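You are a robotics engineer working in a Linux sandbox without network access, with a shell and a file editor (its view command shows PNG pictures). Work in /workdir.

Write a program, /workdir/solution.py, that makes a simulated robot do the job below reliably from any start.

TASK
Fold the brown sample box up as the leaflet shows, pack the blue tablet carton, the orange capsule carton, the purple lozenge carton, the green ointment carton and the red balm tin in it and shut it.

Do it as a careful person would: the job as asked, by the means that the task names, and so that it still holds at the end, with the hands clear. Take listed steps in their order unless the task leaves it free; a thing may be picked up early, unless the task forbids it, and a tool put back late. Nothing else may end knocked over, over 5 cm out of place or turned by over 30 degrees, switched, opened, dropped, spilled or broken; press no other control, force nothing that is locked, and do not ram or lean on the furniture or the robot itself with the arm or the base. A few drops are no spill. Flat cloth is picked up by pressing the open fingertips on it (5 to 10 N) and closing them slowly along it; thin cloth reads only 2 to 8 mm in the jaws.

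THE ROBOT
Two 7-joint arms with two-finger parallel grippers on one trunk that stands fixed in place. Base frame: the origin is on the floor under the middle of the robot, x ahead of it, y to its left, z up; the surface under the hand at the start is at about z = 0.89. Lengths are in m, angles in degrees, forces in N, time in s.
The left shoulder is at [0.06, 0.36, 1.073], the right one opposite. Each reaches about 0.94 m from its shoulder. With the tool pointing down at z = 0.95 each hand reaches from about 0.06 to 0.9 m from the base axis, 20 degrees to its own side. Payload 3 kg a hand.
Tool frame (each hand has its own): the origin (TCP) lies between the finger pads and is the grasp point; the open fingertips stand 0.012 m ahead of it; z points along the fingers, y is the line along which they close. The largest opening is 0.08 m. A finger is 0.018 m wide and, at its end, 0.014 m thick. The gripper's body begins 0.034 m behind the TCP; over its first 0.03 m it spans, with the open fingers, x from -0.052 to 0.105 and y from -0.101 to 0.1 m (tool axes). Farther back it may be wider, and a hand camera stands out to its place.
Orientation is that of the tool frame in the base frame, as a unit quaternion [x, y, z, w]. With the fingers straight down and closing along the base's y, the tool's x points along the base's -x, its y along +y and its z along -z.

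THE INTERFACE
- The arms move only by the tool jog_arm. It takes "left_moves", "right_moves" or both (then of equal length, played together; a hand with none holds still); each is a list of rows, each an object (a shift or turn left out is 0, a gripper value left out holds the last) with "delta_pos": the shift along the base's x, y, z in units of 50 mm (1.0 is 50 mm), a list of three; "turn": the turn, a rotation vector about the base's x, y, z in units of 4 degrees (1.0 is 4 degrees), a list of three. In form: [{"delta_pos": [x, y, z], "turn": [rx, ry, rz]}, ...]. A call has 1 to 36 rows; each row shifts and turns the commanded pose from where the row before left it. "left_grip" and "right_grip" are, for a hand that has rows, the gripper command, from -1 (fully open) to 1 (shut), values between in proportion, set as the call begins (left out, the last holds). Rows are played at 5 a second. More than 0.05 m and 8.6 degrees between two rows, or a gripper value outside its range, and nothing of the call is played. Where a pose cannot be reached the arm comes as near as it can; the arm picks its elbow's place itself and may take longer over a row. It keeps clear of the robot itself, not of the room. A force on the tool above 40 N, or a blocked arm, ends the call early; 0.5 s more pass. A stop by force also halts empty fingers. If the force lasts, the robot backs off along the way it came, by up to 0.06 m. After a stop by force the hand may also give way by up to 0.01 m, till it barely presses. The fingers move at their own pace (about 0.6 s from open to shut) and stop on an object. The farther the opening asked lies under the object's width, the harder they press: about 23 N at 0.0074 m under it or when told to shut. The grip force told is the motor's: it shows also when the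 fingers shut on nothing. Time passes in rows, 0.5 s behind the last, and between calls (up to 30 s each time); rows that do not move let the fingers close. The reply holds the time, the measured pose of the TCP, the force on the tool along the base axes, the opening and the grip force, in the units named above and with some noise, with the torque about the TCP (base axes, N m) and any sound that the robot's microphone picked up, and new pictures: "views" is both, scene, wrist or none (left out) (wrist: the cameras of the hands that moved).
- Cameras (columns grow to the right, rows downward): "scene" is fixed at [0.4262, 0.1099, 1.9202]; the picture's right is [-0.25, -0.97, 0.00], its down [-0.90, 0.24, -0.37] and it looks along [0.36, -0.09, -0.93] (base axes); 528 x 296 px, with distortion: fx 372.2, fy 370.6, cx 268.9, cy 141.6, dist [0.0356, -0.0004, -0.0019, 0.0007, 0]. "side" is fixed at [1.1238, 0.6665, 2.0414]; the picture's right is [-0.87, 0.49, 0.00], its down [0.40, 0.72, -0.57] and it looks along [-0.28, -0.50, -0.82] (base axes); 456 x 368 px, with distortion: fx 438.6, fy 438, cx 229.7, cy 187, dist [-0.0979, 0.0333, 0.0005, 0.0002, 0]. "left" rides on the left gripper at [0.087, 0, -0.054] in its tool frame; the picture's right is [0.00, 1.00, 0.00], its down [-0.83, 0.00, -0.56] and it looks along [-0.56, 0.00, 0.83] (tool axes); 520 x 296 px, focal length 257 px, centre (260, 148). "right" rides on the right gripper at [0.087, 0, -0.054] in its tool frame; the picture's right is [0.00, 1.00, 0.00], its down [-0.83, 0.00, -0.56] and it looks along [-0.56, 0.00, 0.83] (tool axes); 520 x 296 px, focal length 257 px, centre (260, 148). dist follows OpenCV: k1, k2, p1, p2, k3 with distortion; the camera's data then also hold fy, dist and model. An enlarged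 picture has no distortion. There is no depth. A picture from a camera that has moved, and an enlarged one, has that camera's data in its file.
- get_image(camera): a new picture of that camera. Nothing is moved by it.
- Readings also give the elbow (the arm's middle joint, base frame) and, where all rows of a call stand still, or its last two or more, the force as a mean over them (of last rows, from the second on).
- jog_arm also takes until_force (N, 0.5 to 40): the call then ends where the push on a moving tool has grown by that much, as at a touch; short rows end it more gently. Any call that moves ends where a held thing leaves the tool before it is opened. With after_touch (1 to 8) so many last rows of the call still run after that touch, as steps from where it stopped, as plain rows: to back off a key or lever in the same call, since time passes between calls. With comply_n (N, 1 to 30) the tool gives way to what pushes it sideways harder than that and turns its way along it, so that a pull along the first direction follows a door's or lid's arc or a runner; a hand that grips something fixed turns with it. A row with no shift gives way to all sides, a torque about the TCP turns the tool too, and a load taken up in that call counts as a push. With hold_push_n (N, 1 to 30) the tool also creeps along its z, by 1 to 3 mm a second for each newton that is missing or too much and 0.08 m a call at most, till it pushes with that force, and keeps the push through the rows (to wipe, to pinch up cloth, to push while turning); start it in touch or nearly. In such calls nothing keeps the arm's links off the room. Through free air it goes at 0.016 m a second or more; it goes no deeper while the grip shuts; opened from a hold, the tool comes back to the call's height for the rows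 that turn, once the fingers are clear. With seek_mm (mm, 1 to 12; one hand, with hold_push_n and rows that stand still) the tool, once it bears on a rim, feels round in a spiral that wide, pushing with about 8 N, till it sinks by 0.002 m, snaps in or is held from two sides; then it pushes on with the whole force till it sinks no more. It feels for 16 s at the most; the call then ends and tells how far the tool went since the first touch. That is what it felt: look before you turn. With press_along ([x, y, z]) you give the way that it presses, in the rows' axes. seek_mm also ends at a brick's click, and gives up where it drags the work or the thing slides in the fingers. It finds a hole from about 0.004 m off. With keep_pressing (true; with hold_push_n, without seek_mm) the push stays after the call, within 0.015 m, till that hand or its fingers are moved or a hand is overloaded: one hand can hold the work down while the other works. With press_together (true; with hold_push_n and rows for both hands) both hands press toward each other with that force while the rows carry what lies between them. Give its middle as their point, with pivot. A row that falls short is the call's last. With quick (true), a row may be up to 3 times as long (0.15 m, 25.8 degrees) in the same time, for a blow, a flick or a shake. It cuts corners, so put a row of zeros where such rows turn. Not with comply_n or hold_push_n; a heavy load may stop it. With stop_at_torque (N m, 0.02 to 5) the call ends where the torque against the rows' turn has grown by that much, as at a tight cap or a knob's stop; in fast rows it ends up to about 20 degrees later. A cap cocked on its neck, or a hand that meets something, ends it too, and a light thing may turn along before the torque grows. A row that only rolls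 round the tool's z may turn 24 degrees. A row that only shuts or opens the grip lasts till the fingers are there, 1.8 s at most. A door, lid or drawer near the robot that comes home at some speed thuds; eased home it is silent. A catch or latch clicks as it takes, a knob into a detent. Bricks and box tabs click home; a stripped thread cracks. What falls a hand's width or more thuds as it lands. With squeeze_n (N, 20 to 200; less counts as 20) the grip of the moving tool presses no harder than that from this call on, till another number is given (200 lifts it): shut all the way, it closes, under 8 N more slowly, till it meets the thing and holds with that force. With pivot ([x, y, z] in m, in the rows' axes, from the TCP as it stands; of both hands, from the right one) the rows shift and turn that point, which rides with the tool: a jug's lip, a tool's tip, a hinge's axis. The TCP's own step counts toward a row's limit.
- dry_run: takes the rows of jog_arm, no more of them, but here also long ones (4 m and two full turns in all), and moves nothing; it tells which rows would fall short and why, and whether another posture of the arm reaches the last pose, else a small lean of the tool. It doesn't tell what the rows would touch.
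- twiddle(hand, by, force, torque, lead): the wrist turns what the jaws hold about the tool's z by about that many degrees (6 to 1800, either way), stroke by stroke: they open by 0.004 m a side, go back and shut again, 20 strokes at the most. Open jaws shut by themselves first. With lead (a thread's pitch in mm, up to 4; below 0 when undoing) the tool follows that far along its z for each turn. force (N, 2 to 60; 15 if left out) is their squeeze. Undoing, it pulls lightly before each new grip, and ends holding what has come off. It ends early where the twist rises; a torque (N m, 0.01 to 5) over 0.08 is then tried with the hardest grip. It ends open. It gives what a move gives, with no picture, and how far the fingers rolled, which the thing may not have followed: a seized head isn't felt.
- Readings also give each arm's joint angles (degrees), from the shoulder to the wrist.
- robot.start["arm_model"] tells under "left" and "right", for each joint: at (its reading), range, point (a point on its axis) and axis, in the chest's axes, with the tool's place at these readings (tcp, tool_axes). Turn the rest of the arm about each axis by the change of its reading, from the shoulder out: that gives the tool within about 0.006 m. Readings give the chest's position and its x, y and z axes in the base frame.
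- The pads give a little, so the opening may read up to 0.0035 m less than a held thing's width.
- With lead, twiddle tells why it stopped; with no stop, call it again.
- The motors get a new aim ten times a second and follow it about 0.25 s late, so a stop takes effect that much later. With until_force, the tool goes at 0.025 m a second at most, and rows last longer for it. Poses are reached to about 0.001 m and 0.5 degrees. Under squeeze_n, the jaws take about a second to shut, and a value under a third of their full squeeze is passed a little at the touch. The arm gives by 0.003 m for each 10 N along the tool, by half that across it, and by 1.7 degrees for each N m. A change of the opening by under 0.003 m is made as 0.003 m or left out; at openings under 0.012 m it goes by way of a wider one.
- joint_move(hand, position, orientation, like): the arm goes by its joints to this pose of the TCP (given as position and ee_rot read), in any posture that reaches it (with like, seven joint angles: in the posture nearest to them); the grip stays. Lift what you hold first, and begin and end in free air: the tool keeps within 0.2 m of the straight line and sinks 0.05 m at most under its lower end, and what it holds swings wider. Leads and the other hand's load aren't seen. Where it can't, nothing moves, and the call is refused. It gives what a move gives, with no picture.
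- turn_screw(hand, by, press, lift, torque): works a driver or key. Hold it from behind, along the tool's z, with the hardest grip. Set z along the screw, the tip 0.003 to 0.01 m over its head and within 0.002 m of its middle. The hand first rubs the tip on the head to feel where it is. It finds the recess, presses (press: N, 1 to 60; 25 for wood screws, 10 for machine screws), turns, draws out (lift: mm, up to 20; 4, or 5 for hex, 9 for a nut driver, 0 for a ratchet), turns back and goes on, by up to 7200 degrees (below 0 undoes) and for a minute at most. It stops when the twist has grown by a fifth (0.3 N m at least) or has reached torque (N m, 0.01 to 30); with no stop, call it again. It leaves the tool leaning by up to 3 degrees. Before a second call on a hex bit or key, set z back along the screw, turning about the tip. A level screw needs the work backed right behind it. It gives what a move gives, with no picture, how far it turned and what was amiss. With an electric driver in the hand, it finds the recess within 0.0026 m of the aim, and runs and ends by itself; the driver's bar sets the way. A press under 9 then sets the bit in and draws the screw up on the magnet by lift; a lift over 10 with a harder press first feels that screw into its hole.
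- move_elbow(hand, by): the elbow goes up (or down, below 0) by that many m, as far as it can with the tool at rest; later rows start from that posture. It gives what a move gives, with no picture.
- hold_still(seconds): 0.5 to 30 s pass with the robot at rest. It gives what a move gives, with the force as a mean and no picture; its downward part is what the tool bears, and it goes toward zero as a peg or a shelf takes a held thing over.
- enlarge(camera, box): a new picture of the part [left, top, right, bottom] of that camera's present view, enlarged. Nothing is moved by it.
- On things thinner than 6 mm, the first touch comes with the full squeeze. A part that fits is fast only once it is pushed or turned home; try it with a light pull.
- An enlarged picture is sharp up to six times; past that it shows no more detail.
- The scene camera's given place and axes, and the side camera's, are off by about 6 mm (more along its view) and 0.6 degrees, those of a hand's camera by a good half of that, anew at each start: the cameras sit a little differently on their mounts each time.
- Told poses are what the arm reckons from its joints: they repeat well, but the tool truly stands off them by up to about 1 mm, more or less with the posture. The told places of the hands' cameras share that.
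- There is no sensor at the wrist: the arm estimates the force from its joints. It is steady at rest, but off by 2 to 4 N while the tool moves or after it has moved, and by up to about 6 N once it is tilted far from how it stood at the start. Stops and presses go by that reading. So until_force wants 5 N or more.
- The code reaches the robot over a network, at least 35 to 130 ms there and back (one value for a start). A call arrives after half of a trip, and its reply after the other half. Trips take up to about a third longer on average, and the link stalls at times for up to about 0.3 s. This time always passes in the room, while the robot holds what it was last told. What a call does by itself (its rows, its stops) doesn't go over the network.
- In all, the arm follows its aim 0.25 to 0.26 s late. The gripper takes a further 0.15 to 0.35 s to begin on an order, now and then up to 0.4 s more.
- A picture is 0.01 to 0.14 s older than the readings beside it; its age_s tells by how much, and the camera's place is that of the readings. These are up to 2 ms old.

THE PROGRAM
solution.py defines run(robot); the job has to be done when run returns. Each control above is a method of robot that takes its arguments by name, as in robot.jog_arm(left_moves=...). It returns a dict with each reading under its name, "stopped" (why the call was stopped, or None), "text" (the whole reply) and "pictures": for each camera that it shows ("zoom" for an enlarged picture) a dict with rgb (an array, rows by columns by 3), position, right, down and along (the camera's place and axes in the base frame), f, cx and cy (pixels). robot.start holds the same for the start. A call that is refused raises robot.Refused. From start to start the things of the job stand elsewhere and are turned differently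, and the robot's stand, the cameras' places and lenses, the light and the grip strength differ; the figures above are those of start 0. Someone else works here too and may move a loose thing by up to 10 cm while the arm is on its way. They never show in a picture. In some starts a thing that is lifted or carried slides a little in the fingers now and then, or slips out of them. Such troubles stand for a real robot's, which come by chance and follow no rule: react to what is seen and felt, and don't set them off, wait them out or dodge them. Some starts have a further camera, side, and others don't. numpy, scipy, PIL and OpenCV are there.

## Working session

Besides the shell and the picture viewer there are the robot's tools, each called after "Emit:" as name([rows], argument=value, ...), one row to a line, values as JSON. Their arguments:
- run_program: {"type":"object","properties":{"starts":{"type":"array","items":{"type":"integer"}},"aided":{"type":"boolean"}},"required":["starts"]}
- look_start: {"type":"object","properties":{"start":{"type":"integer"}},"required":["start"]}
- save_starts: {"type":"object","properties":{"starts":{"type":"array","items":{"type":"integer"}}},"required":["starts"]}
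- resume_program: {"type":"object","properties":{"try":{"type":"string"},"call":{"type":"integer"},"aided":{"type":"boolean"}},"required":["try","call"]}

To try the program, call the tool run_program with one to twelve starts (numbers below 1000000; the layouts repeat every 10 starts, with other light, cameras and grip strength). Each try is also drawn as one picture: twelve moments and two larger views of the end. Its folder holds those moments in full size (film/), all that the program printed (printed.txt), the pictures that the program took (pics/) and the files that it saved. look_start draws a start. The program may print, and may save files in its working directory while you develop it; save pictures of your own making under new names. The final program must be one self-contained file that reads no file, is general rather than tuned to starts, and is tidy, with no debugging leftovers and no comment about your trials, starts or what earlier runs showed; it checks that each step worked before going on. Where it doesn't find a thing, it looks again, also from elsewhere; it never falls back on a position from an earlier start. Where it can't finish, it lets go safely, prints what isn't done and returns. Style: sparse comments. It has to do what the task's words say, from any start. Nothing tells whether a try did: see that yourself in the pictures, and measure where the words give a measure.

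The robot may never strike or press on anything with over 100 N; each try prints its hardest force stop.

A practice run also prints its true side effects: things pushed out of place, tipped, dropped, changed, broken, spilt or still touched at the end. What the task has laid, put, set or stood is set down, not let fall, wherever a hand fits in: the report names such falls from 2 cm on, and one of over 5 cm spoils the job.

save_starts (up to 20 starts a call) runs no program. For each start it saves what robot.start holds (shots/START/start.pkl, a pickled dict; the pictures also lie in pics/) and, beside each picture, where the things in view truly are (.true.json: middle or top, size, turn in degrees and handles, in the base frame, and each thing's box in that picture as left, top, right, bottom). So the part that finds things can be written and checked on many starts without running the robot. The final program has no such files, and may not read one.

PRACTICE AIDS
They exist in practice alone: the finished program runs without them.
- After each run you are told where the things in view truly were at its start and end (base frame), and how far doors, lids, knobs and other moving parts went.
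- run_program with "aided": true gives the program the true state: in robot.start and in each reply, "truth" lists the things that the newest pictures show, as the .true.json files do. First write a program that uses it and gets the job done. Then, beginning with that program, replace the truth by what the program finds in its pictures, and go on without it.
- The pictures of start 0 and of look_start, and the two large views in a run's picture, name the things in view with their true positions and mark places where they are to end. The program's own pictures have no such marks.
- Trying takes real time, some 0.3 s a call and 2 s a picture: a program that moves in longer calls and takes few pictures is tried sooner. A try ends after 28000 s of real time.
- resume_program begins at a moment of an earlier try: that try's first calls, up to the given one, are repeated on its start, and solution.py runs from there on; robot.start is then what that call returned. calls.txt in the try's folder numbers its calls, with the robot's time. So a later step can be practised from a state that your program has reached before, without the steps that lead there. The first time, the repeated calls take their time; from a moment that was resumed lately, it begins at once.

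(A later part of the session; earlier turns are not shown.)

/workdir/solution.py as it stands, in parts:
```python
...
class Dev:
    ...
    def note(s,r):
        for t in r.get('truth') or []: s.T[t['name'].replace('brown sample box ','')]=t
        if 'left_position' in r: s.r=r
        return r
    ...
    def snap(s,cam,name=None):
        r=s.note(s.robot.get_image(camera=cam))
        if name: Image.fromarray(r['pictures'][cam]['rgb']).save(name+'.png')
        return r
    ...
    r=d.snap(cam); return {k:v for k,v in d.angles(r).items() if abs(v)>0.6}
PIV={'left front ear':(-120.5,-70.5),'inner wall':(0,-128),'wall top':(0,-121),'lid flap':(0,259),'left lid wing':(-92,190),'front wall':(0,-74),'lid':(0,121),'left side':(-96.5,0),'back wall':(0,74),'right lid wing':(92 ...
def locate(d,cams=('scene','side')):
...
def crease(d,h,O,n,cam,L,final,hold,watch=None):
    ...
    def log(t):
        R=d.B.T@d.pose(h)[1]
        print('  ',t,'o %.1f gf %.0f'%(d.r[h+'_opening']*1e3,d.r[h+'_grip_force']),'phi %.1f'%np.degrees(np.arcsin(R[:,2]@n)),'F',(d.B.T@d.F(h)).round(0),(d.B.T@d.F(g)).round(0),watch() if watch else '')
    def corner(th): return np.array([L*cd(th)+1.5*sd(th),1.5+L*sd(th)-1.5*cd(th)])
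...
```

```bash
mkdir -p /workdir/src; cd /workdir; cat > src/10_rig.py <<'EOF'
"""Fold the sample box, pack the five samples and shut it.

Box frame (mm): origin on the table under the middle of the base, v toward the
lid, u along the lid's hinge (away from the robot), w up.
"""
import cv2
import numpy as np
from scipy import ndimage, optimize
from scipy.spatial.transform import Rotation

TABLE = 0.89
HANDS = ('left', 'right')
SIDE = {'left': 1, 'right': -1}
U, V, W = np.eye(3)


class Trouble(Exception):
    pass


def sin(a):
    return np.sin(np.radians(a))


def cos(a):
    return np.cos(np.radians(a))


def unit(v):
    v = np.asarray(v, float)
    return v / np.linalg.norm(v)


def turn(axis, angle):
    return Rotation.from_rotvec(unit(axis) * np.radians(angle)).as_matrix()


def aim(z, x):
    """Tool axes with the fingers along z and the camera toward x."""
    z = unit(z)
    x = unit(x - z * (z @ x))
    return np.column_stack([x, np.cross(z, x), z])


def other(hand):
    return 'left' if hand == 'right' else 'right'


class Place:
    """A frame that lies on the table."""

    def __init__(self, x, y, yaw):
        self.origin = np.array([x, y, TABLE])
        self.yaw = yaw
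        self.axes = turn(W, yaw)

    def point(self, p):
        return self.origin + np.asarray(p, float) @ self.axes.T / 1000

    def local(self, p):
        return (np.asarray(p) - self.origin) @ self.axes * 1000

    def tip(self, p, R):
        """The tool pose that puts the middle of the fingertips at p."""
        return self.point(p - 12 * R[:, 2]), self.axes @ R


class Rig:
    """The two arms, moved along lists of poses."""

    def __init__(self, robot):
        self.robot = robot
        self.state = robot.start
        self.goal = {h: self.pose(h) for h in HANDS}

    def pose(self, hand):
        return (np.array(self.state[hand + '_position']),
                Rotation.from_quat(self.state[hand + '_ee_rot']).as_matrix())

    def force(self, hand):
        return np.array(self.state[hand + '_contact_force'])

    def opening(self, hand):
        return self.state[hand + '_opening'] * 1000

    def rows(self, hand, path, step, swing):
        p, R = self.goal[hand]
        rows = []
        for q, Q in path:
            spin = Rotation.from_matrix(Q @ R.T).as_rotvec(degrees=True)
            n = int(np.ceil(max(np.linalg.norm(q - p) * 1000 / step, np.linalg.norm(spin) / swing, 1e-6)))
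            rows += [((q - p) / n, spin / n)] * n
            p, R = q, Q
        return rows

    def go(self, paths, grips=None, step=40, swing=8, **options):
        """Play the paths together. Openings and steps are in mm. Tells whether a touch ended it."""
        rows = {h: self.rows(h, path, step, swing) for h, path in paths.items()}
        count = max(map(len, rows.values()))
        for h, gap in (grips or {}).items():
            options[h + '_grip'] = float(np.clip(1 - gap / 40, -1, 1))
        for first in range(0, count, 36):
            part = {h: (r + [(np.zeros(3), np.zeros(3))] * count)[first:min(first + 36, count)]
                    for h, r in rows.items()}
            moves = {h + '_moves': [{'delta_pos': (d / 0.05).tolist(), 'turn': (s / 4).tolist()} for d, s in r]
                     for h, r in part.items()}
            self.state = self.robot.jog_arm(**moves, **options)
            stopped = self.state['stopped']
            if stopped:
                self.goal.update({h: self.pose(h) for h in paths})
                if 'as was asked' not in stopped:
                    raise Trouble(stopped)
                return True
            for h, r in part.items():
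                p, R = self.goal[h]
                for d, s in r:
                    p, R = p + d, Rotation.from_rotvec(s, degrees=True).as_matrix() @ R
                self.goal[h] = p, R
        return False

    def move(self, hand, path, gap=None, **options):
        return self.go({hand: path}, None if gap is None else {hand: gap}, **options)

    def grip(self, hand, gap, force=200):
        self.move(hand, [self.goal[hand]], gap, squeeze_n=force)
        return self.opening(hand)

    def shifted(self, hand, by):
        p, R = self.goal[hand]
        return p + np.asarray(by) / 1000, R

    def route(self, hand, pose, clear):
        """Up to the height `clear`, across, and down; the wrist turns the way that its joint allows."""
        def split(R):
            axis = np.cross(-W, R[:, 2])
            lean = axis / max(np.linalg.norm(axis), 1e-9) * np.arccos(np.clip(-R[2, 2], -1, 1))
            x = Rotation.from_rotvec(-lean).apply(R[:, 0])
            return lean, (np.degrees(np.arctan2(-SIDE[hand] * x[1], x[0])) - 65) % 360 + 65

        (p, R), (q, Q) = self.goal[hand], pose
        (lean0, twist0), (lean1, twist1) = split(R), split(Q)
        a = np.array([*p[:2], max(p[2], TABLE + clear / 1000)])
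        b = np.array([*q[:2], max(q[2], TABLE + clear / 1000)])
        n = int(max(np.linalg.norm(b - a) / 0.038,
                    (abs(twist1 - twist0) + np.degrees(np.linalg.norm(lean1 - lean0))) / 7.8)) + 1
        path = [(a, R)]
        for f in np.linspace(0, 1, n + 1)[1:]:
            twist = twist0 + (twist1 - twist0) * f
            upright = aim(-W, np.array([cos(twist), -SIDE[hand] * sin(twist), 0]))
            path.append((a + (b - a) * f, Rotation.from_rotvec(lean0 + (lean1 - lean0) * f).as_matrix() @ upright))
        return path + [pose]

    def travel(self, poses, grips=None, clear=100):
        self.go({h: self.route(h, pose, clear) for h, pose in poses.items()}, grips)
EOF
cat > src/50_fold.py <<'EOF'


HALF_U, HALF_V, WALL = 96.5, 74.0, 47.0
WORK = Place(0.635, 0.05, 0)
SPRING = 29


def leaning(hand, lean):
    """Fingers tilted toward the box from the hand's own side, closing along u, camera on top."""
    return aim(-SIDE[hand] * sin(lean) * V - cos(lean) * W, -SIDE[hand] * V)


class Job:
    def __init__(self, robot):
        self.rig = Rig(robot)
        self.box = None

    def pressing(self, hand, pose, depth):
        """The pose pushed into the table; the arm gives outward under load, which is offset here."""
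        p, R = pose
        outward = unit([p[0] - 0.06, p[1] - 0.36 * SIDE[hand], 0])
        return p - (W * depth + outward * 0.15 * max(depth, 0)) / 1000, R

    def holder(self, hand, spot, depth, lean=45):
        pose = self.box.tip(np.array([*spot, 2 + 9 * sin(lean)]), leaning(hand, lean))
        return self.pressing(hand, pose, depth)

    def let_go(self, hand):
        self.rig.move(hand, [self.rig.shifted(hand, 12 * W)], step=8)
        self.rig.move(hand, [self.rig.shifted(hand, 25 * W - 60 * self.rig.goal[hand][1][:, 2])])

    def park(self, *hands):
        self.rig.travel({h: (np.array([0.55, 0.04 + 0.36 * SIDE[h], 1.12]), leaning(h, 30)) for h in hands}, clear=130)

    def raise_panel(self, hand, hinge, out, cam, length, spot):
        """Lift a flat panel by its edge and end with it pinched upright."""
        rig, box, helper = self.rig, self.box, other(hand)
        hinge = np.array([*hinge, 0.0])
        heel_at = length + 4 - 80

        def rolled(roll):
            return aim(sin(roll) * out - cos(roll) * W, cam)

        def across(roll):
            return cos(roll) * out + sin(roll) * W

        def heel(roll, gap, depth=12):
            mid = hinge + out * heel_at + W * (3 + max(0, 12 * sin(roll))) + across(roll) * gap / 2
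            return self.pressing(hand, box.tip(mid, rolled(roll + 0.1 * max(depth, 0))), depth)

        def toe(s, w, roll=-4):
            return box.tip(hinge + out * s + W * w - across(roll) * 40, rolled(roll))

        def edge(angle):
            return np.array([length * cos(angle) + 1.5 * sin(angle), 1.5 + length * sin(angle) - 1.5 * cos(angle)])

        def span(angle):
            roll = 0
            for _ in range(12):
                d = edge(angle) - [heel_at, 3 + max(0, 12 * sin(roll))]
                roll = np.degrees(np.arctan2(d[1], d[0] )) - 0.25
            return roll, np.linalg.norm(d)

        # One finger presses inside the crease, the other grips the cut edge, and the hand rolls.
        rig.travel({hand: heel(-1.8, 80, -60), helper: self.holder(helper, spot, -60)}, {hand: 80, helper: 0})
        rig.go({hand: [heel(-1.8, 80, -6)], helper: [self.holder(helper, spot, -7)]}, step=20)
        rig.go({hand: [heel(-1.8, 80)], helper: [self.holder(helper, spot, 14)]}, step=5)
        gap = rig.grip(hand, 58, 20) + 1
        LOG(self, 'sq', hand)
        hinge = hinge + out * ((box.local(rig.pose(hand)[0]) - hinge) @ out + gap / 2 - length)
        heel_at = length - gap
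        roll, gap = span(50)
        rig.move(hand, [heel(*span(a)) for a in range(5, 51, 5)], gap - 5)
        LOG(self, 's1', hand)
        rig.move(hand, [heel(roll, gap + 3, 4), heel(roll, gap + 3, -4)], step=6)
        rig.move(hand, [heel(roll, 72, -4)] * 2, 80)
        # The edge now stands clear of the table, and the pad carries it on round.
        rig.move(hand, [toe(length + 9, 30, 10), toe(length + 6, 3)])
        below = length * sin(19) - 3
        rig.move(hand, [toe(edge(a)[0] - 2, edge(a)[1] - below) for a in range(20, 81, 5)], step=5)
        LOG(self, 's2', hand)
        rig.move(hand, [box.tip(hinge + W * (length - 24), rolled(0))], step=10)
        rig.grip(hand, 0)
        LOG(self, 'pinch', hand)
        self.let_go(helper)
        return hinge

    def pinch_panel(self, hand, hinge, out, cam, length):
        pose = self.box.tip(np.array([*hinge, length - 24.0]), aim(-W, cam))
        self.rig.travel({hand: pose}, {hand: 76})
        self.rig.grip(hand, 0)
        LOG(self, 'pinch', hand)

    def set_crease(self, hand, hinge, out, cam, length, rest):
        """Bend the pinched panel past its place by as much as it springs back, and let it go."""
        rig = self.rig

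        def bent(angle, depth):
            along = cos(angle) * out + sin(angle) * W
            return self.box.tip(np.array([*hinge[:2], 1.5 - depth]) + along * (length - 25.5), aim(-along, cam))

        rig.move(hand, [bent(a, 3) for a in np.linspace(90, rest + SPRING, 7)])
        LOG(self, 'set', hand)
        rig.move(hand, [bent(a, 1) for a in np.linspace(rest + SPRING, rest, 6)[1:]])
        rig.grip(hand, 30)
        rig.move(hand, [rig.shifted(hand, 60 * W)], step=20)

    def fold_sides(self):
        rig = self.rig
        hinge = self.raise_panel('right', (-HALF_U, -52), -U, -V, WALL, (30, 45))
        held = np.array([-HALF_U, -52, WALL - 24])
        rig.move('right', [WORK.tip(held, aim(-W, -V))], step=10, swing=2)
        rig.grip('right', 70)
        rig.move('right', [rig.shifted('right', 60 * W)], step=20)
        self.locate()
        hinge = self.raise_panel('right', (HALF_U, -52), U, -V, WALL, (-3, 45))
        self.set_crease('right', hinge, U, -V, WALL, 88)
        self.locate()
        self.pinch_panel('right', (-HALF_U, -30), -U, -V, WALL)
        self.set_crease('right', (-HALF_U, -30), -U, -V, WALL, 88)

    def fold_ears(self, hand):
        """The right hand turns the front ears in, the left hand the back ones."""
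        rig, helper, end = self.rig, other(hand), SIDE[hand]
        spot = (0, 185) if hand == 'right' else (0, -150)
        rig.travel({helper: self.holder(helper, spot, -7), hand: self.box.tip(np.array([0, end * 100, 110]), aim(-W, end * V))}, {helper: 0, hand: 30})
        rig.move(helper, [self.holder(helper, spot, 14)], step=5)
        for side in (-1, 1):
            hinge = np.array([side * (HALF_U + 1), end * 70.5, 26])

            def swung(angle):
                along = cos(angle) * end * V - sin(angle) * side * U
                return self.box.tip(hinge + along * 30, aim(-W, along))

            rig.travel({hand: swung(0)}, {hand: 30}, clear=80)
            rig.grip(hand, 0)
            LOG(self, 'ear pinch', hand)
            rig.move(hand, [swung(a) for a in np.linspace(0, 90 + SPRING, 17)])
            LOG(self, 'ear set', hand)
            rig.move(hand, [swung(a) for a in np.linspace(90 + SPRING, 90, 5)[1:]])
            rig.grip(hand, 16)
            rig.move(hand, [rig.shifted(hand, 55 * W)], step=20)
        self.let_go(helper)
EOF
cat > src/aid.py <<'EOF'


# ---------------------------------------------------------------- dev only
from PIL import Image
np.set_printoptions(suppress=True, precision=4, linewidth=200)
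SHORT={'left side':'Ns','right side':'Fs','left front ear':'NFe','right front ear':'FFe','left back ear':'NBe','right back ear':'FBe','front wall':'front','wall top':'top','inner wall':'inner','back wall':'back','lid':'lid','lid flap':'flap','left lid wing':'Nw','right lid wing':'Fw'}
def things(r): return {t['name'].replace('brown sample box ',''):t for t in r.get('truth') or []}
def angles(T): return ' '.join('%s=%.1f'%(SHORT[k],T[k]['now']) for k in SHORT if k in T and abs(T[k]['now'])>1.0)
VERBOSE=[1]
def LOG(job,tag,hand=None,cams=None):
    rig=job.rig; T={}
    if VERBOSE[0] or cams:
        for c in cams or [hand]: T.update(things(rig.robot.get_image(camera=c)))
    s='  %s t=%.0f'%(tag,rig.state['clock'])
    for h in ([hand,other(hand)] if hand else HANDS):
        p,R=rig.pose(h); q=job.box.local(p+0.012*R[:,2]); g=job.box.local(rig.goal[h][0]+0.012*rig.goal[h][1][:,2])
        s+=' | %s %s e%s F%s o%.1f g%.0f'%(h[0].upper(),q.round().astype(int),(q-g).round().astype(int),(rig.force(h)@job.box.axes).round().astype(int),rig.opening(h),rig.state[h+'_grip_force'])
    print(s,'|',angles(T),' '.join(l for l in rig.state.get('text','').split('\n') if 'sound' in l.lower() or 'click' in l.lower())[:100])
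PIV={'front wall':(0,-74),'back wall':(0,74),'left side':(-96.5,0),'right side':(96.5,0),'lid':(0,121),'wall top':(0,-121),'lid flap':(0,259),'left lid wing':(-92,190),'right lid wing':(92,190)}
def true_locate(job,cams=('scene','side','left','right')):
    T={}
    for c in cams:
        if c=='side' and 'side' not in job.rig.robot.start['pictures'] and not HAS_SIDE[0]: continue
        try: T.update(things(job.rig.robot.get_image(camera=c)))
        except job.rig.robot.Refused: HAS_SIDE[0]=0
    b=T['brown sample box']; A=[(0,0)];Q=[b['centre'][:2]]
    flat=lambda *ks: all(k in T and abs(T[k]['now'])<4 for k in ks)
    for k,ok in (('front wall',1),('back wall',1),('left side',1),('right side',1),('lid',flat('back wall')),('wall top',flat('front wall')),('lid flap',flat('back wall','lid')),('left lid wing',flat('back wall','lid')),('right lid wing',flat('back wall','lid'))):
        if k in T and ok: A.append(PIV[k]);Q.append(T[k]['pivot'][:2])
    A=np.array(A)/1000;Q=np.array(Q);a=A-A.mean(0);q=Q-Q.mean(0)
    yaw=np.degrees(np.arctan2((a[:,0]*q[:,1]-a[:,1]*q[:,0]).sum(),(a*q).sum())) if len(A)>2 else b['yaw']
    yaw=np.clip(yaw,b['yaw']-.5,b['yaw']+.5)
    job.box=Place(*(Q.mean(0)-turn(W,yaw)[:2,:2]@A.mean(0)),yaw); job.T=T
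    print('BOX',job.box.origin[:2],'%.1f'%yaw,'tilt',b['tilt'],angles(T))
HAS_SIDE=[1]
Job.locate=true_locate
CAM={}
def SHOT(job,name,cam='scene',P=(0,30,20),half=0.2):
    robot=job.rig.robot
    c=robot.get_image(camera=cam)['pictures'][cam]
    if cam in HANDS: Image.fromarray(c['rgb']).save(name+'.png'); return
    d=job.box.point(P)-c['position']; z=d@c['along']; x=c['cx']+c['f']*(d@c['right'])/z; y=c['cy']+c['f']*(d@c['down'])/z
    H,Wd=c['rgb'].shape[:2]; hw=min(c['f']*half/z,Wd/2); hh=hw*H/Wd
    x=np.clip(x,hw,Wd-hw); y=np.clip(y,hh,H-hh)
    Image.fromarray(robot.enlarge(camera=cam,box=[int(x-hw),int(y-hh),int(x+hw),int(y+hh)])['pictures']['zoom']['rgb']).save(name+'.png')
EOF
cat > dev/b.sh <<'EOF'
#!/bin/bash
# dev build: src/[0-9]*.py + aid + run file
cd /workdir; cat src/[0-9]*.py src/aid.py dev/$1 > solution.py; python3 -c "import ast;ast.parse(open('solution.py').read())"
EOF
chmod +x dev/b.sh
cat > dev/r1.py <<'EOF'
def run(robot):
    j=Job(robot); j.locate()
    j.fold_sides(); j.locate()
    j.fold_ears('right'); j.locate()
    j.fold_ears('left'); j.park(*HANDS); j.locate()
    SHOT(j,'a'); SHOT(j,'b','side')
EOF
dev/b.sh r1.py
```

```text
(no output)
```

Emit:
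run_program(starts=[4], aided=true)

```text
start 4: the program crashed; ended at 50 s after 34 calls; force stops 1, the hardest at 40 N; side effects: sb box is still touched; picture: runs/017_start4/film.png
truly, at the start (base frame, m): brown sample box middle [0.714, -0.027, 0.891], turned 11.0 degrees; blue tablet carton middle [0.614, -0.345, 0.903], turned -86.0 degrees; brown sample box inside top [0.714, -0.025, 0.893], turned 11.0 degrees; orange capsule carton middle [0.689, -0.34, 0.903], turned -86.0 degrees; purple lozenge carton middle [0.937, 0.291, 0.903], turned -156.0 degrees; green ointment carton middle [0.971, 0.213, 0.904], turned -156.0 degrees; red balm tin middle [0.764, -0.335, 0.903], turned -86.0 degrees; brown sample box left lid wing middle [0.57, 0.143, 0.891], turned to 0.0 degrees (shut 90.0, open 0.0); steel sample tray middle [0.689, -0.34, 0.896], turned -86.0 degrees; brown sample box left back ear middle [0.578, 0.047, 0.891], turned to 0.0 degrees (shut 90.0, open 0.0); brown sample box left front ear middle [0.614, -0.147, 0.891], turned to -0.0 degrees (shut 90.0, open 0.0); brown sample box lid middle [0.679, 0.16, 0.891], turned to -0.0 degrees (shut 90.0, open 0.0); brown sample box lid flap middle [0.662, 0.247, 0.891], turned to 0.0 degrees (shut 90.0, open 0.0); brown sample box inner wall middle [0.742, -0.175, 0.891], turned to -0.0 degrees (shut 90.0, open 0.0); brown sample box wall top middle [0.737, -0.149, 0.891], turned to -0.0 degrees (shut 90.0, open 0.0); brown sample box back wall middle [0.696, 0.07, 0.891], turned to -0.0 degrees (shut 90.0, open 0.0)
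truly, at the end (base frame, m): brown sample box middle [0.646, 0.051, 0.891], turned 1.0 degrees; blue tablet carton middle [0.614, -0.345, 0.903], turned -86.0 degrees; brown sample box inside top [0.646, 0.052, 0.893], turned 1.0 degrees; orange capsule carton middle [0.689, -0.34, 0.903], turned -86.0 degrees; purple lozenge carton middle [0.937, 0.291, 0.903], turned -156.0 degrees; green ointment carton middle [0.971, 0.213, 0.904], turned -156.0 degrees; red balm tin middle [0.764, -0.335, 0.903], turned -86.0 degrees; brown sample box back wall middle [0.644, 0.148, 0.892], turned to 0.0 degrees (shut 90.0, open 0.0); brown sample box right front ear middle [0.769, -0.046, 0.892], turned to 0.2 degrees (shut 90.0, open 0.0); brown sample box right side middle [0.766, 0.054, 0.892], turned to 0.2 degrees (shut 90.0, open 0.0); brown sample box left back ear middle [0.532, 0.145, 0.91], turned to 0.1 degrees (shut 90.0, open 0.0); brown sample box front wall middle [0.649, -0.047, 0.892], turned to 0.4 degrees (shut 90.0, open 0.0); brown sample box left side middle [0.535, 0.048, 0.91], turned to 50.3 degrees (shut 90.0, open 0.0); brown sample box wall top middle [0.649, -0.074, 0.892], turned to -0.0 degrees (shut 90.0, open 0.0); brown sample box right back ear middle [0.764, 0.151, 0.892], turned to 0.3 degrees (shut 90.0, open 0.0); brown sample box lid middle [0.642, 0.241, 0.892], turned to -0.0 degrees (shut 90.0, open 0.0)
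truly, parts that move: brown sample box left lid wing turns from 90 (shut) to 0 (open) degrees: 0 at the start, 0 to 0 on the way, 0 at the end; brown sample box left back ear turns from 90 (shut) to 0 (open) degrees: 0 at the start, 0 to 0.1 on the way, 0.1 at the end; brown sample box left front ear turns from 90 (shut) to 0 (open) degrees: -0 at the start, -0 to -0 on the way, 0 at the end; brown sample box lid turns from 90 (shut) to 0 (open) degrees: -0 at the start, -0.1 to -0 on the way, -0 at the end; brown sample box lid flap turns from 90 (shut) to 0 (open) degrees: 0 at the start, 0 to 0 on the way, 0 at the end; brown sample box inner wall turns from 90 (shut) to 0 (open) degrees: -0 at the start, -0 to -0 on the way, -0 at the end; brown sample box wall top turns from 90 (shut) to 0 (open) degrees: -0 at the start, -0 to -0 on the way, -0 at the end; brown sample box back wall turns from 90 (shut) to 0 (open) degrees: -0 at the start, -0 to 0.2 on the way, 0 at the end
BOX [ 0.7135 -0.0267] 10.6 tilt 0 
  sq t=14 | R [-109  -52    2] e[ 1  0 12] F[-9 -3 24] o67.3 g18 | L [29 47  9] e[ 1  1 15] F[ 0 -1 24] o0.0 g33 |  
  s1 t=17 | R [-102  -52   22] e[ 1  1 12] F[-9 -1 23] o56.7 g11 | L [29 47  9] e[ 1  1 15] F[ 1 -1 23] o0.0 g33 | Ns=47.9 
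  s2 t=26 | R [-64 -52  39] e[-1  0  1] F[-4 -1  1] o79.9 g0 | L [30 47  9] e[ 2  0 15] F[-1  0 25] o0.0 g33 | Ns=79.9 
  pinch t=29 | R [-96 -51  23] e[1 1 0] F[0 2 0] o2.7 g46 | L [30 47  9] e[ 2  0 15] F[-2 -1 23] o0.0 g34 | Ns=89.0 
BOX [0.646  0.0505] 1.5 tilt 0 Ns=50.4
  sq t=48 | R [111 -52   3] e[ 5  1 13] F[14  4 16] o64.3 g17 | L [-5 46  9] e[ 0  0 15] F[-6 -1 30] o0.0 g33 | Ns=50.4 Fs=1.7 
Traceback (most recent call last):
  File "solution.py", line 345, in run
    j.fold_sides(); j.locate()
    ~~~~~~~~~~~~^^
  File "solution.py", line 270, in fold_sides
    hinge = self.raise_panel('right', (HALF_U, -52), U, -V, WALL, (-3, 45))
  File "solution.py", line 227, in raise_panel
    rig.move(hand, [heel(*span(a)) for a in range(5, 51, 5)], gap - 5)
    ~~~~~~~~^^^^^^^^^^^^^^^^^^^^^^^^^^^^^^^^^^^^^^^^^^^^^^^^^^^^^^^^^^
  File "solution.py", line 122, in move
    return self.go({hand: path}, None if gap is None else {hand: gap}, **options)
           ~~~~~~~^^^^^^^^^^^^^^^^^^^^^^^^^^^^^^^^^^^^^^^^^^^^^^^^^^^^^^^^^^^^^^^
  File "solution.py", line 112, in go
    raise Trouble(stopped)
<run_path>.Trouble: stopped in row 6 (right hand): the force on the tool passed its limit at 40 N (the readings are from after the stop); the commanded pose is now the measured one
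```

View /workdir/runs/017_start4/film.png

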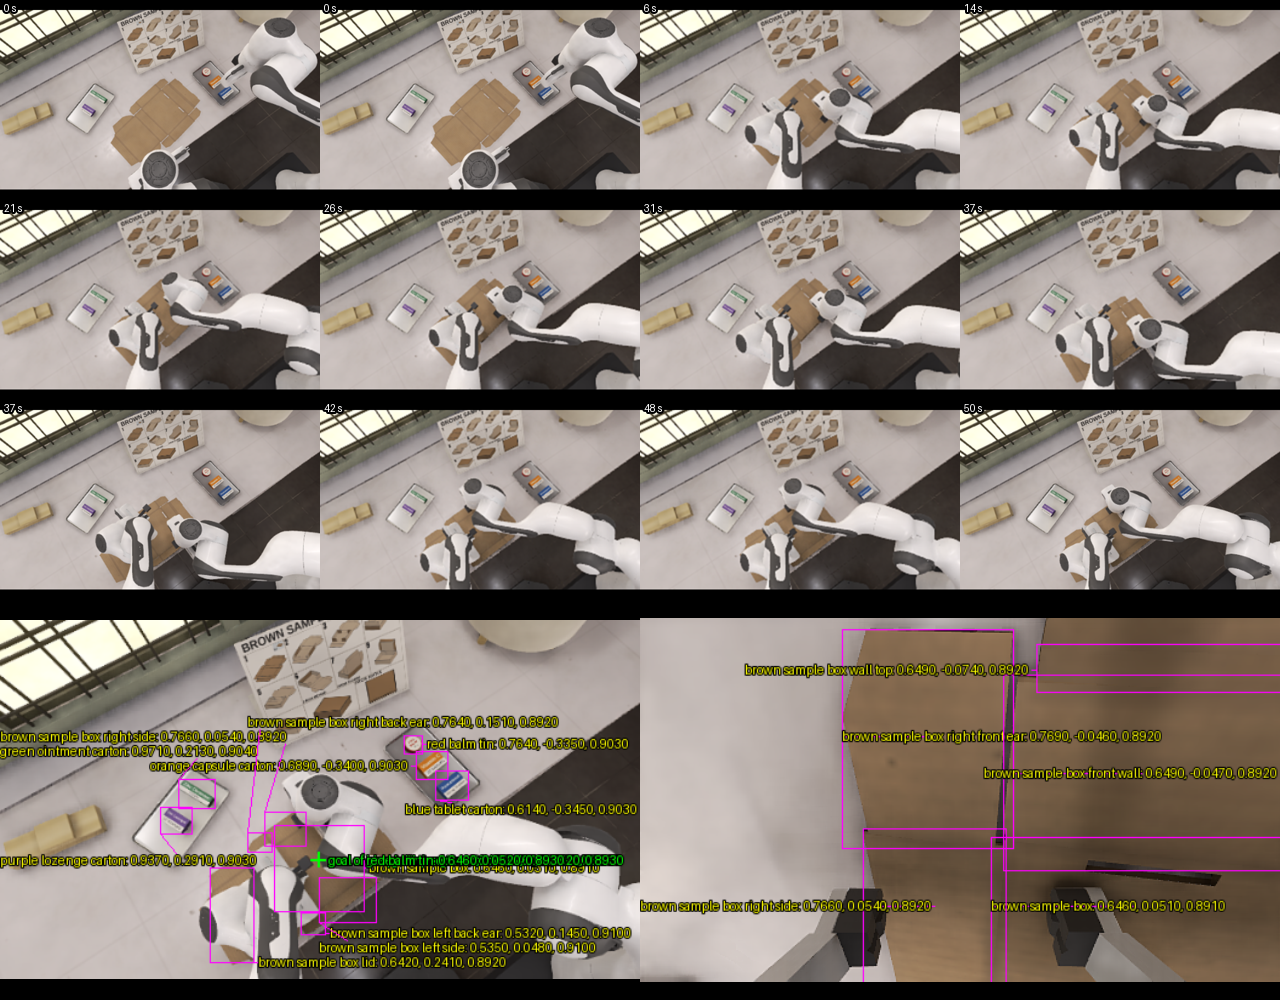

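```bash
cd /workdir; cat runs/017_start4/calls.txt | tr '\n' ';'; ls runs/017_start4/pics | tr '\n' ' '
```

```text
1 0.1 s get_image;2 0.2 s get_image;3 0.3 s get_image;4 0.4 s get_image;5 5.8 s jog_arm;6 7.0 s jog_arm;7 8.6 s jog_arm;8 14.1 s jog_arm;9 14.2 s get_image;10 16.9 s jog_arm;11 16.9 s get_image;12 19.1 s jog_arm;13 20.5 s jog_arm;14 22.1 s jog_arm;15 25.7 s jog_arm;16 25.8 s get_image;17 27.2 s jog_arm;18 28.8 s jog_arm;19 28.9 s get_image;20 29.9 s jog_arm;21 30.9 s jog_arm;22 34.1 s jog_arm;23 35.5 s jog_arm;24 36.7 s jog_arm;25 36.8 s get_image;26 36.9 s get_image;27 37.0 s get_image;28 37.1 s get_image;29 39.5 s jog_arm;30 40.7 s jog_arm;31 42.3 s jog_arm;32 47.9 s jog_arm;33 48.0 s get_image;34 49.6 s jog_arm;000_left.json 000_left.png 000_right.json 000_right.png 000_scene.json 000_scene.png 000_side.json 000_side.png 001_scene.json 001_scene.png 002_side.json 002_side.png 003_left.json 003_left.png 004_right.json 004_right.png 011_right.json 011_right.png 013_right.json 013_right.png 020_right.json 020_right.png 023_right.json 023_right.png 031_scene.json 031_scene.png 032_side.json 032_side.png 033_left.json 033_left.png 034_right.json 034_right.png 041_right.json 041_right.png 
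```

```bash
cd /workdir; cat > dev/r2.py <<'EOF'
def run(robot):
    j=Job(robot); j.locate(); rig=j.rig
    LOG(j,'start','right')
    rig.grip('right',70); LOG(j,'open','right'); j.locate()
    for rest in (66,78,88):
        j.pinch_panel('right', (-HALF_U, -30), -U, -V, WALL)
        j.set_crease('right', (-HALF_U, -30), -U, -V, WALL, rest)
        j.locate()
    robot.hold_still(seconds=10); j.locate()
EOF
dev/b.sh r2.py
```

```text
(no output)
```

Emit:
resume_program(try="017_start4", call=21, aided=true)

```text
start 4: the program ran to its end; ended at 76 s after 52 calls; force stops 0; side effects: none; picture: runs/018_start4/film.png
truly, at the start (base frame, m): brown sample box middle [0.714, -0.027, 0.891], turned 11.0 degrees; blue tablet carton middle [0.614, -0.345, 0.903], turned -86.0 degrees; brown sample box inside top [0.714, -0.025, 0.893], turned 11.0 degrees; orange capsule carton middle [0.689, -0.34, 0.903], turned -86.0 degrees; purple lozenge carton middle [0.937, 0.291, 0.903], turned -156.0 degrees; green ointment carton middle [0.971, 0.213, 0.904], turned -156.0 degrees; red balm tin middle [0.764, -0.335, 0.903], turned -86.0 degrees; brown sample box left lid wing middle [0.57, 0.143, 0.891], turned to 0.0 degrees (shut 90.0, open 0.0); steel sample tray middle [0.689, -0.34, 0.896], turned -86.0 degrees; brown sample box left back ear middle [0.578, 0.047, 0.891], turned to 0.0 degrees (shut 90.0, open 0.0); brown sample box left front ear middle [0.614, -0.147, 0.891], turned to -0.0 degrees (shut 90.0, open 0.0); brown sample box lid middle [0.679, 0.16, 0.891], turned to -0.0 degrees (shut 90.0, open 0.0); brown sample box lid flap middle [0.662, 0.247, 0.891], turned to 0.0 degrees (shut 90.0, open 0.0); brown sample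 box inner wall middle [0.742, -0.175, 0.891], turned to -0.0 degrees (shut 90.0, open 0.0); brown sample box wall top middle [0.737, -0.149, 0.891], turned to -0.0 degrees (shut 90.0, open 0.0); brown sample box back wall middle [0.696, 0.07, 0.891], turned to -0.0 degrees (shut 90.0, open 0.0)
truly, at the end (base frame, m): brown sample box middle [0.749, -0.022, 0.892], turned 14.0 degrees; blue tablet carton middle [0.614, -0.345, 0.903], turned -86.0 degrees; brown sample box inside top [0.749, -0.021, 0.893], turned 14.0 degrees; orange capsule carton middle [0.689, -0.34, 0.903], turned -86.0 degrees; purple lozenge carton middle [0.937, 0.291, 0.903], turned -156.0 degrees; green ointment carton middle [0.971, 0.213, 0.904], turned -156.0 degrees; red balm tin middle [0.764, -0.335, 0.903], turned -86.0 degrees; brown sample box left side middle [0.645, -0.049, 0.912], turned to 60.0 degrees (shut 90.0, open 0.0); brown sample box back wall middle [0.725, 0.073, 0.892], turned to -0.0 degrees (shut 90.0, open 0.0); brown sample box left front ear middle [0.669, -0.146, 0.912], turned to 0.0 degrees (shut 90.0, open 0.0); brown sample box lid middle [0.703, 0.162, 0.892], turned to -0.0 degrees (shut 90.0, open 0.0); brown sample box left back ear middle [0.621, 0.045, 0.912], turned to 0.1 degrees (shut 90.0, open 0.0); brown sample box right back ear middle [0.842, 0.102, 0.892], turned to 0.3 degrees (shut 90.0, open 0.0); brown sample box front wall middle [0.774, -0.117, 0.892], turned to 0.2 degrees (shut 90.0, open 0.0); brown sample box left lid wing middle [0.595, 0.138, 0.892], turned to 0.1 degrees (shut 90.0, open 0.0); brown sample box right lid wing middle [0.808, 0.192, 0.892], turned to 0.1 degrees (shut 90.0, open 0.0)
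truly, parts that move: brown sample box left lid wing turns from 90 (shut) to 0 (open) degrees: 0 at the start, 0 to 0.1 on the way, 0.1 at the end; brown sample box left back ear turns from 90 (shut) to 0 (open) degrees: 0 at the start, 0 to 0.1 on the way, 0.1 at the end; brown sample box left front ear turns from 90 (shut) to 0 (open) degrees: -0 at the start, -0 to -0 on the way, 0 at the end; brown sample box lid turns from 90 (shut) to 0 (open) degrees: -0 at the start, -0.1 to -0 on the way, -0 at the end; brown sample box lid flap turns from 90 (shut) to 0 (open) degrees: 0 at the start, 0 to 0 on the way, 0 at the end; brown sample box inner wall turns from 90 (shut) to 0 (open) degrees: -0 at the start, -0 to -0 on the way, -0 at the end; brown sample box wall top turns from 90 (shut) to 0 (open) degrees: -0 at the start, -0 to -0 on the way, -0 at the end; brown sample box back wall turns from 90 (shut) to 0 (open) degrees: -0 at the start, -0 to 0.2 on the way, -0 at the end
BOX [ 0.7148 -0.0271] 10.5 tilt 0 Ns=89.3
  start t=31 | R [-96 -52  23] e[0 0 0] F[-1  0  1] o2.7 g45 | L [26 90 73] e[0 0 0] F[-1 -1  0] o0.0 g34 | Ns=89.3 
  open t=33 | R [-97 -52  23] e[0 0 0] F[-1  1  0] o70.4 g0 | L [26 91 74] e[0 1 1] F[ 0 -1  0] o0.0 g33 | Ns=48.6 
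BOX [ 0.726  -0.0237] 12.5 tilt 0 Ns=48.6
  pinch t=37 | R [-92 -30  35] e[ 5  0 12] F[ 7  1 18] o2.7 g45 | L [18 88 74] e[1 0 1] F[-1  0  1] o0.0 g33 | Ns=84.7 
  set t=39 | R [-89 -30  35] e[ 6  0 15] F[ 8  0 23] o2.5 g45 | L [18 88 74] e[0 0 1] F[-1 -1  1] o0.0 g34 | Ns=89.8 
BOX [ 0.735  -0.0232] 12.7 tilt 0 Ns=49.7
  pinch t=48 | R [-92 -29  34] e[ 4  1 11] F[ 7 -1 17] o2.4 g45 | L [ 9 90 74] e[0 0 1] F[ 0 -1  0] o0.0 g33 | Ns=85.9 
  set t=50 | R [-85 -30  33] e[ 5  0 14] F[ 7  1 23] o2.2 g45 | L [ 9 90 74] e[0 0 1] F[0 0 0] o0.0 g34 | Ns=104.9 
BOX [ 0.7429 -0.0227] 13.4 tilt 0 Ns=54.6
  pinch t=58 | R [-95 -29  32] e[2 1 9] F[ 1  1 15] o2.2 g45 | L [ 2 91 74] e[0 0 1] F[ 0 -1  0] o0.0 g34 | Ns=88.9 
  set t=60 | R [-83 -30  28] e[ 3  0 11] F[ 3  1 18] o2.2 g45 | L [ 2 91 74] e[0 0 1] F[-1  0  1] o0.0 g34 | Ns=116.7 
BOX [ 0.7494 -0.022 ] 14.3 tilt 0 Ns=60.0
BOX [ 0.7494 -0.022 ] 14.3 tilt 0 Ns=60.0
```

```bash
cd /workdir; grep -l "10[78]\.[0-9]" runs/00[4-9]*/printed.txt; for r in 004_start8 008_start8; do echo == $r; cut -c1-200 runs/$r/printed.txt | head -40; done
```

```text
runs/004_start8/printed.txt
runs/005_start9/printed.txt
runs/006_start9/printed.txt
runs/008_start8/printed.txt
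== 004_start8
box [0.654, -0.016, 0.891] 1.0 0
 t=3.1 L p=[-110.6   39.9   94.8] F=[ 0.6  2.1 -0.9] o=0.08 R p=[ 19.9 -96.5  69.6] F=[-1.3  0.1  1.6] o=0.0
 t=4.1 L p=[-111.3   39.5   24.9] F=[-0.5  0.9 -0.5] o=0.08 R p=[ 20.  -97.3  26.3] F=[-1.  -0.9  2. ] o=0.0
  stopped: stopped in row 9 (right hand): the force on the tool changed by as much as was asked; the commanded pose now lies on the row's line, as far along as the tool got
hold t=6.5 L p=[-111.4   40.    24.9] F=[-0.4  1.8 -0.3] o=0.08 R p=[ 20.4 -97.8  17.4] F=[ 0.5 -2.2  2.6] o=0.0
  stopped: stopped in row 16 (left hand): the force on the tool changed by as much as was asked; the commanded pose now lies on the row's line, as far along as the tool got
touch t=10.3 L p=[-111.    40.    12.5] F=[-1.   1.8  0.6] o=0.0799 R p=[ 20.2 -97.6  17.4] F=[ 0.2 -1.7  2.6] o=0.0
 t=11.9 L p=[-110.9   40.    12.5] F=[-0.8  1.8  0.4] o=0.0799 R p=[ 20.2 -97.6  17.4] F=[-0.  -1.8  2.6] o=0.0
a {} [0.654, -0.016, 0.891] 1.0
in t=13.1 L p=[-109.5   40.    12.7] F=[-0.9  1.4  0.3] o=0.08 R p=[ 20.3 -97.6  17.4] F=[ 0.1 -1.7  2.5] o=0.0
in t=14.2 L p=[-107.7   40.4   12.4] F=[-1.3  0.9  0.6] o=0.08 R p=[ 20.3 -97.6  17.4] F=[ 0.1 -1.7  2.5] o=0.0
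in t=15.2 L p=[-105.7   39.6   12.5] F=[ 0.   0.8 -1. ] o=0.08 R p=[ 20.3 -97.6  17.4] F=[ 0.3 -1.7  2.5] o=0.0
in t=16.2 L p=[-103.5   39.6   12.8] F=[-0.8  0.4 -1.1] o=0.08 R p=[ 20.3 -97.6  17.4] F=[ 0.1 -1.8  2.7] o=0.0
in t=17.2 L p=[-103.2   39.6   12.7] F=[-6.3  1.3 -0.2] o=0.08 R p=[ 20.2 -97.6  17.4] F=[ 0.4 -1.9  2.4] o=0.0
up t=18.6 L p=[-103.4   39.7   13. ] F=[-7.  -0.1 -5.3] o=0.08 R p=[ 20.2 -97.6  17.4] F=[-0.  -1.8  2.4] o=0.0
up t=20.1 L p=[-100.2   40.    18.5] F=[-0.8  1.6 -1.6] o=0.08 R p=[ 20.4 -97.6  17.4] F=[ 0.4 -1.9  2.6] o=0.0
up t=21.5 L p=[-100.    39.8   22.2] F=[-0.6  2.  -1.9] o=0.08 R p=[ 20.2 -97.6  17.4] F=[ 0.2 -1.9  2.7] o=0.0
b {} [0.657, -0.016, 0.892] 1.0
== 008_start8
box [0.654, -0.016, 0.891] 1.0 0
hold t=7.2 L p=[-238.6   39.4  128.4] F=[ 1.1  2.8 -1.5] o=0.0 R p=[ -0.2 -66.7  15.7] F=[-2.8 -1.5 16.1] o=0.08
drag t=9.4 L p=[-238.2   39.4  128.2] F=[ 1.3  2.8 -1.4] o=0.0 R p=[-29.1 -67.9  14.6] F=[ 5.9  0.7 12.2] o=0.08
box [0.631, -0.016, 0.892] 1.0 0
under t=11.2 L p=[-142.6   39.9   -7.7] F=[-9.2  5.  -3.1] o=0.0 R p=[ -5.2 -69.3  14.9] F=[ 6.5 -1.2 12.8] o=0.08
at 15 t=12.8 L p=[-147.4   39.7   11.1] F=[-2.4  1.4 -7.2] o=0.0 R p=[ -6.3 -69.   15.3] F=[ 2.9 -1.6 13.9] o=0.08
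{'front wall': 4.2, 'left side': 10.8, 'left front ear': 3.4, 'right front ear': 4.0}
back t=14.5 L p=[-147.7   39.5   -1.2] F=[-2.9  1.3 -3.7] o=0.0 R p=[ -6.3 -68.9  14.9] F=[ 3.5 -1.1 13.2] o=0.08
{'front wall': 1.4, 'left side': 4.5, 'wall top': 0.0, 'left back ear': -0.0, 'inner wall': -0.0, 'left front ear': 1.3, 'right front ear': 1.3, 'right side': 0.0, 'left lid wing': 0.0}
at 30 t=16.9 L p=[-145.6   39.1   20.6] F=[-7.8  1.9 -6.3] o=0.0 R p=[ -6.2 -68.6  15.6] F=[ 3.3 -0.4 14.3] o=0.08
{'front wall': 6.4, 'left side': 17.6, 'left front ear': 5.2, 'right front ear': 6.1, 'back wall': -0.9}
back t=19.4 L p=[-148.    39.6   -0.9] F=[-2.5  3.  -2.9] o=0.0 R p=[ -6.3 -68.5  14.9] F=[ 3.9 -0.4 13. ] o=0.08
{'front wall': 1.1, 'left side': 5.5, 'wall top': 0.0, 'left back ear': -0.0, 'inner wall': -0.0, 'left front ear': 1.3, 'right front ear': 1.3, 'right side': 0.0, 'left lid wing': 0.0}
at 60 t=23.1 L p=[-131.4   39.6   34.5] F=[-5.8  2.  -6.8] o=0.0 R p=[ -6.4 -68.1  15.2] F=[ 3.9  0.1 13.1] o=0.08
{'front wall': 2.5, 'left side': 51.0, 'right front ear': 2.4, 'back wall': -1.0}
back t=26.6 L p=[-147.6   39.1   -1. ] F=[-1.4  2.1 -1.7] o=0.0 R p=[ -6.7 -68.1  15. ] F=[ 3.1 -0.1 13.4] o=0.08
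{'front wall': 1.1, 'left side': 23.4, 'wall top': 0.0, 'left back ear': -0.0, 'inner wall': -0.0, 'left front ear': 0.9, 'right front ear': 1.3, 'right side': 0.0, 'left lid wing': 0.0}
at 90 t=31.4 L p=[-113.6   39.2   41.1] F=[-7.3  2.7 -2. ] o=0.0 R p=[ -6.7 -68.1  15. ] F=[ 3.7  0.  12.8] o=0.08
{'front wall': 1.5, 'left side': 85.4, 'left front ear': -12.5, 'right front ear': 1.3, 'back wall': -1.0}
back t=34.9 L p=[-144.9   39.2   17.6] F=[-0.2  1.5 -1.3] o=0.0 R p=[ -6.7 -68.1  14.9] F=[ 3.3  0.1 13. ] o=0.08
{'front wall': 1.1, 'left side': 42.1, 'wall top': 0.0, 'left back ear': -0.0, 'inner wall': -0.0, 'left front ear': -1.4, 'right front ear': 1.3, 'right side': 0.0, 'back wall': -0.1}
at 120 t=39.8 L p=[-96.2  38.5  38.9] F=[-10.9   2.3  -0.2] o=0.0 R p=[ -5.5 -68.6  14.7] F=[ 7.3  0.4 12.3] o=0.08
{'front wall': 1.0, 'left side': 108.3, 'left front ear': -60.3, 'right front ear': 1.3}
back t=43.3 L p=[-132.9   38.7   33.7] F=[ 0.3  2.5 -2.5] o=0.0 R p=[ -6.7 -68.1  14.9] F=[ 3.4 -0.1 13.2] o=0.08
{'front wall': 1.0, 'left side': 78.2, 'wall top': 0.0, 'left back ear': -0.0, 'inner wall': -0.0, 'left front ear': -28.6, 'right front ear': 1.3, 'right side': 0.0, 'back wall': -0.0}
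{'front wall': 1.0, 'left side': 78.1, 'left front ear': -28.4, 'right front ear': 1.3}
{'front wall': 1.0, 'left side': 78.0, 'left front ear': -28.4, 'right front ear': 1.3}
```

```bash
cd /workdir; cat > dev/r2.py <<'EOF'
def run(robot):
    j=Job(robot); j.locate(); rig=j.rig
    rig.move('left',[j.holder('left',(70,45),-30)]); rig.move('left',[j.holder('left',(70,45),-7)]); rig.move('left',[j.holder('left',(70,45),14)],step=5)
    robot.hold_still(seconds=30); LOG(j,'held 30','right')
    rig.grip('right',80); LOG(j,'open','right')
    robot.hold_still(seconds=10); LOG(j,'10s later','right')
    hinge=np.array([-HALF_U,-52,0]); R=aim(-W,-V)
    def toe(s,w): return j.box.tip(hinge-U*s+W*w+U*40,R)
    def on(a,r=33): return toe(r*cos(a)+1.5*sin(a),1.5+r*sin(a)-1.5*cos(a))
    for a,t in ((135,0),(135,10),(155,0),(172,0),(172,3),(172,20)):
        rig.move('right',[toe(40,25)],step=10)
        rig.move('right',[toe(20,30)]+[on(b) for b in np.linspace(90,a,12)],step=6)
        if t: robot.hold_still(seconds=t)
        LOG(j,'at %d for %d'%(a,t),'right')
        rig.move('right',[on(b,36) for b in np.linspace(a,90,5)]+[toe(40,30)],step=15)
        LOG(j,'rest','right')
    robot.hold_still(seconds=20); LOG(j,'20s later','right')
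    j.locate()
EOF
dev/b.sh r2.py
```

```text
(no output)
```

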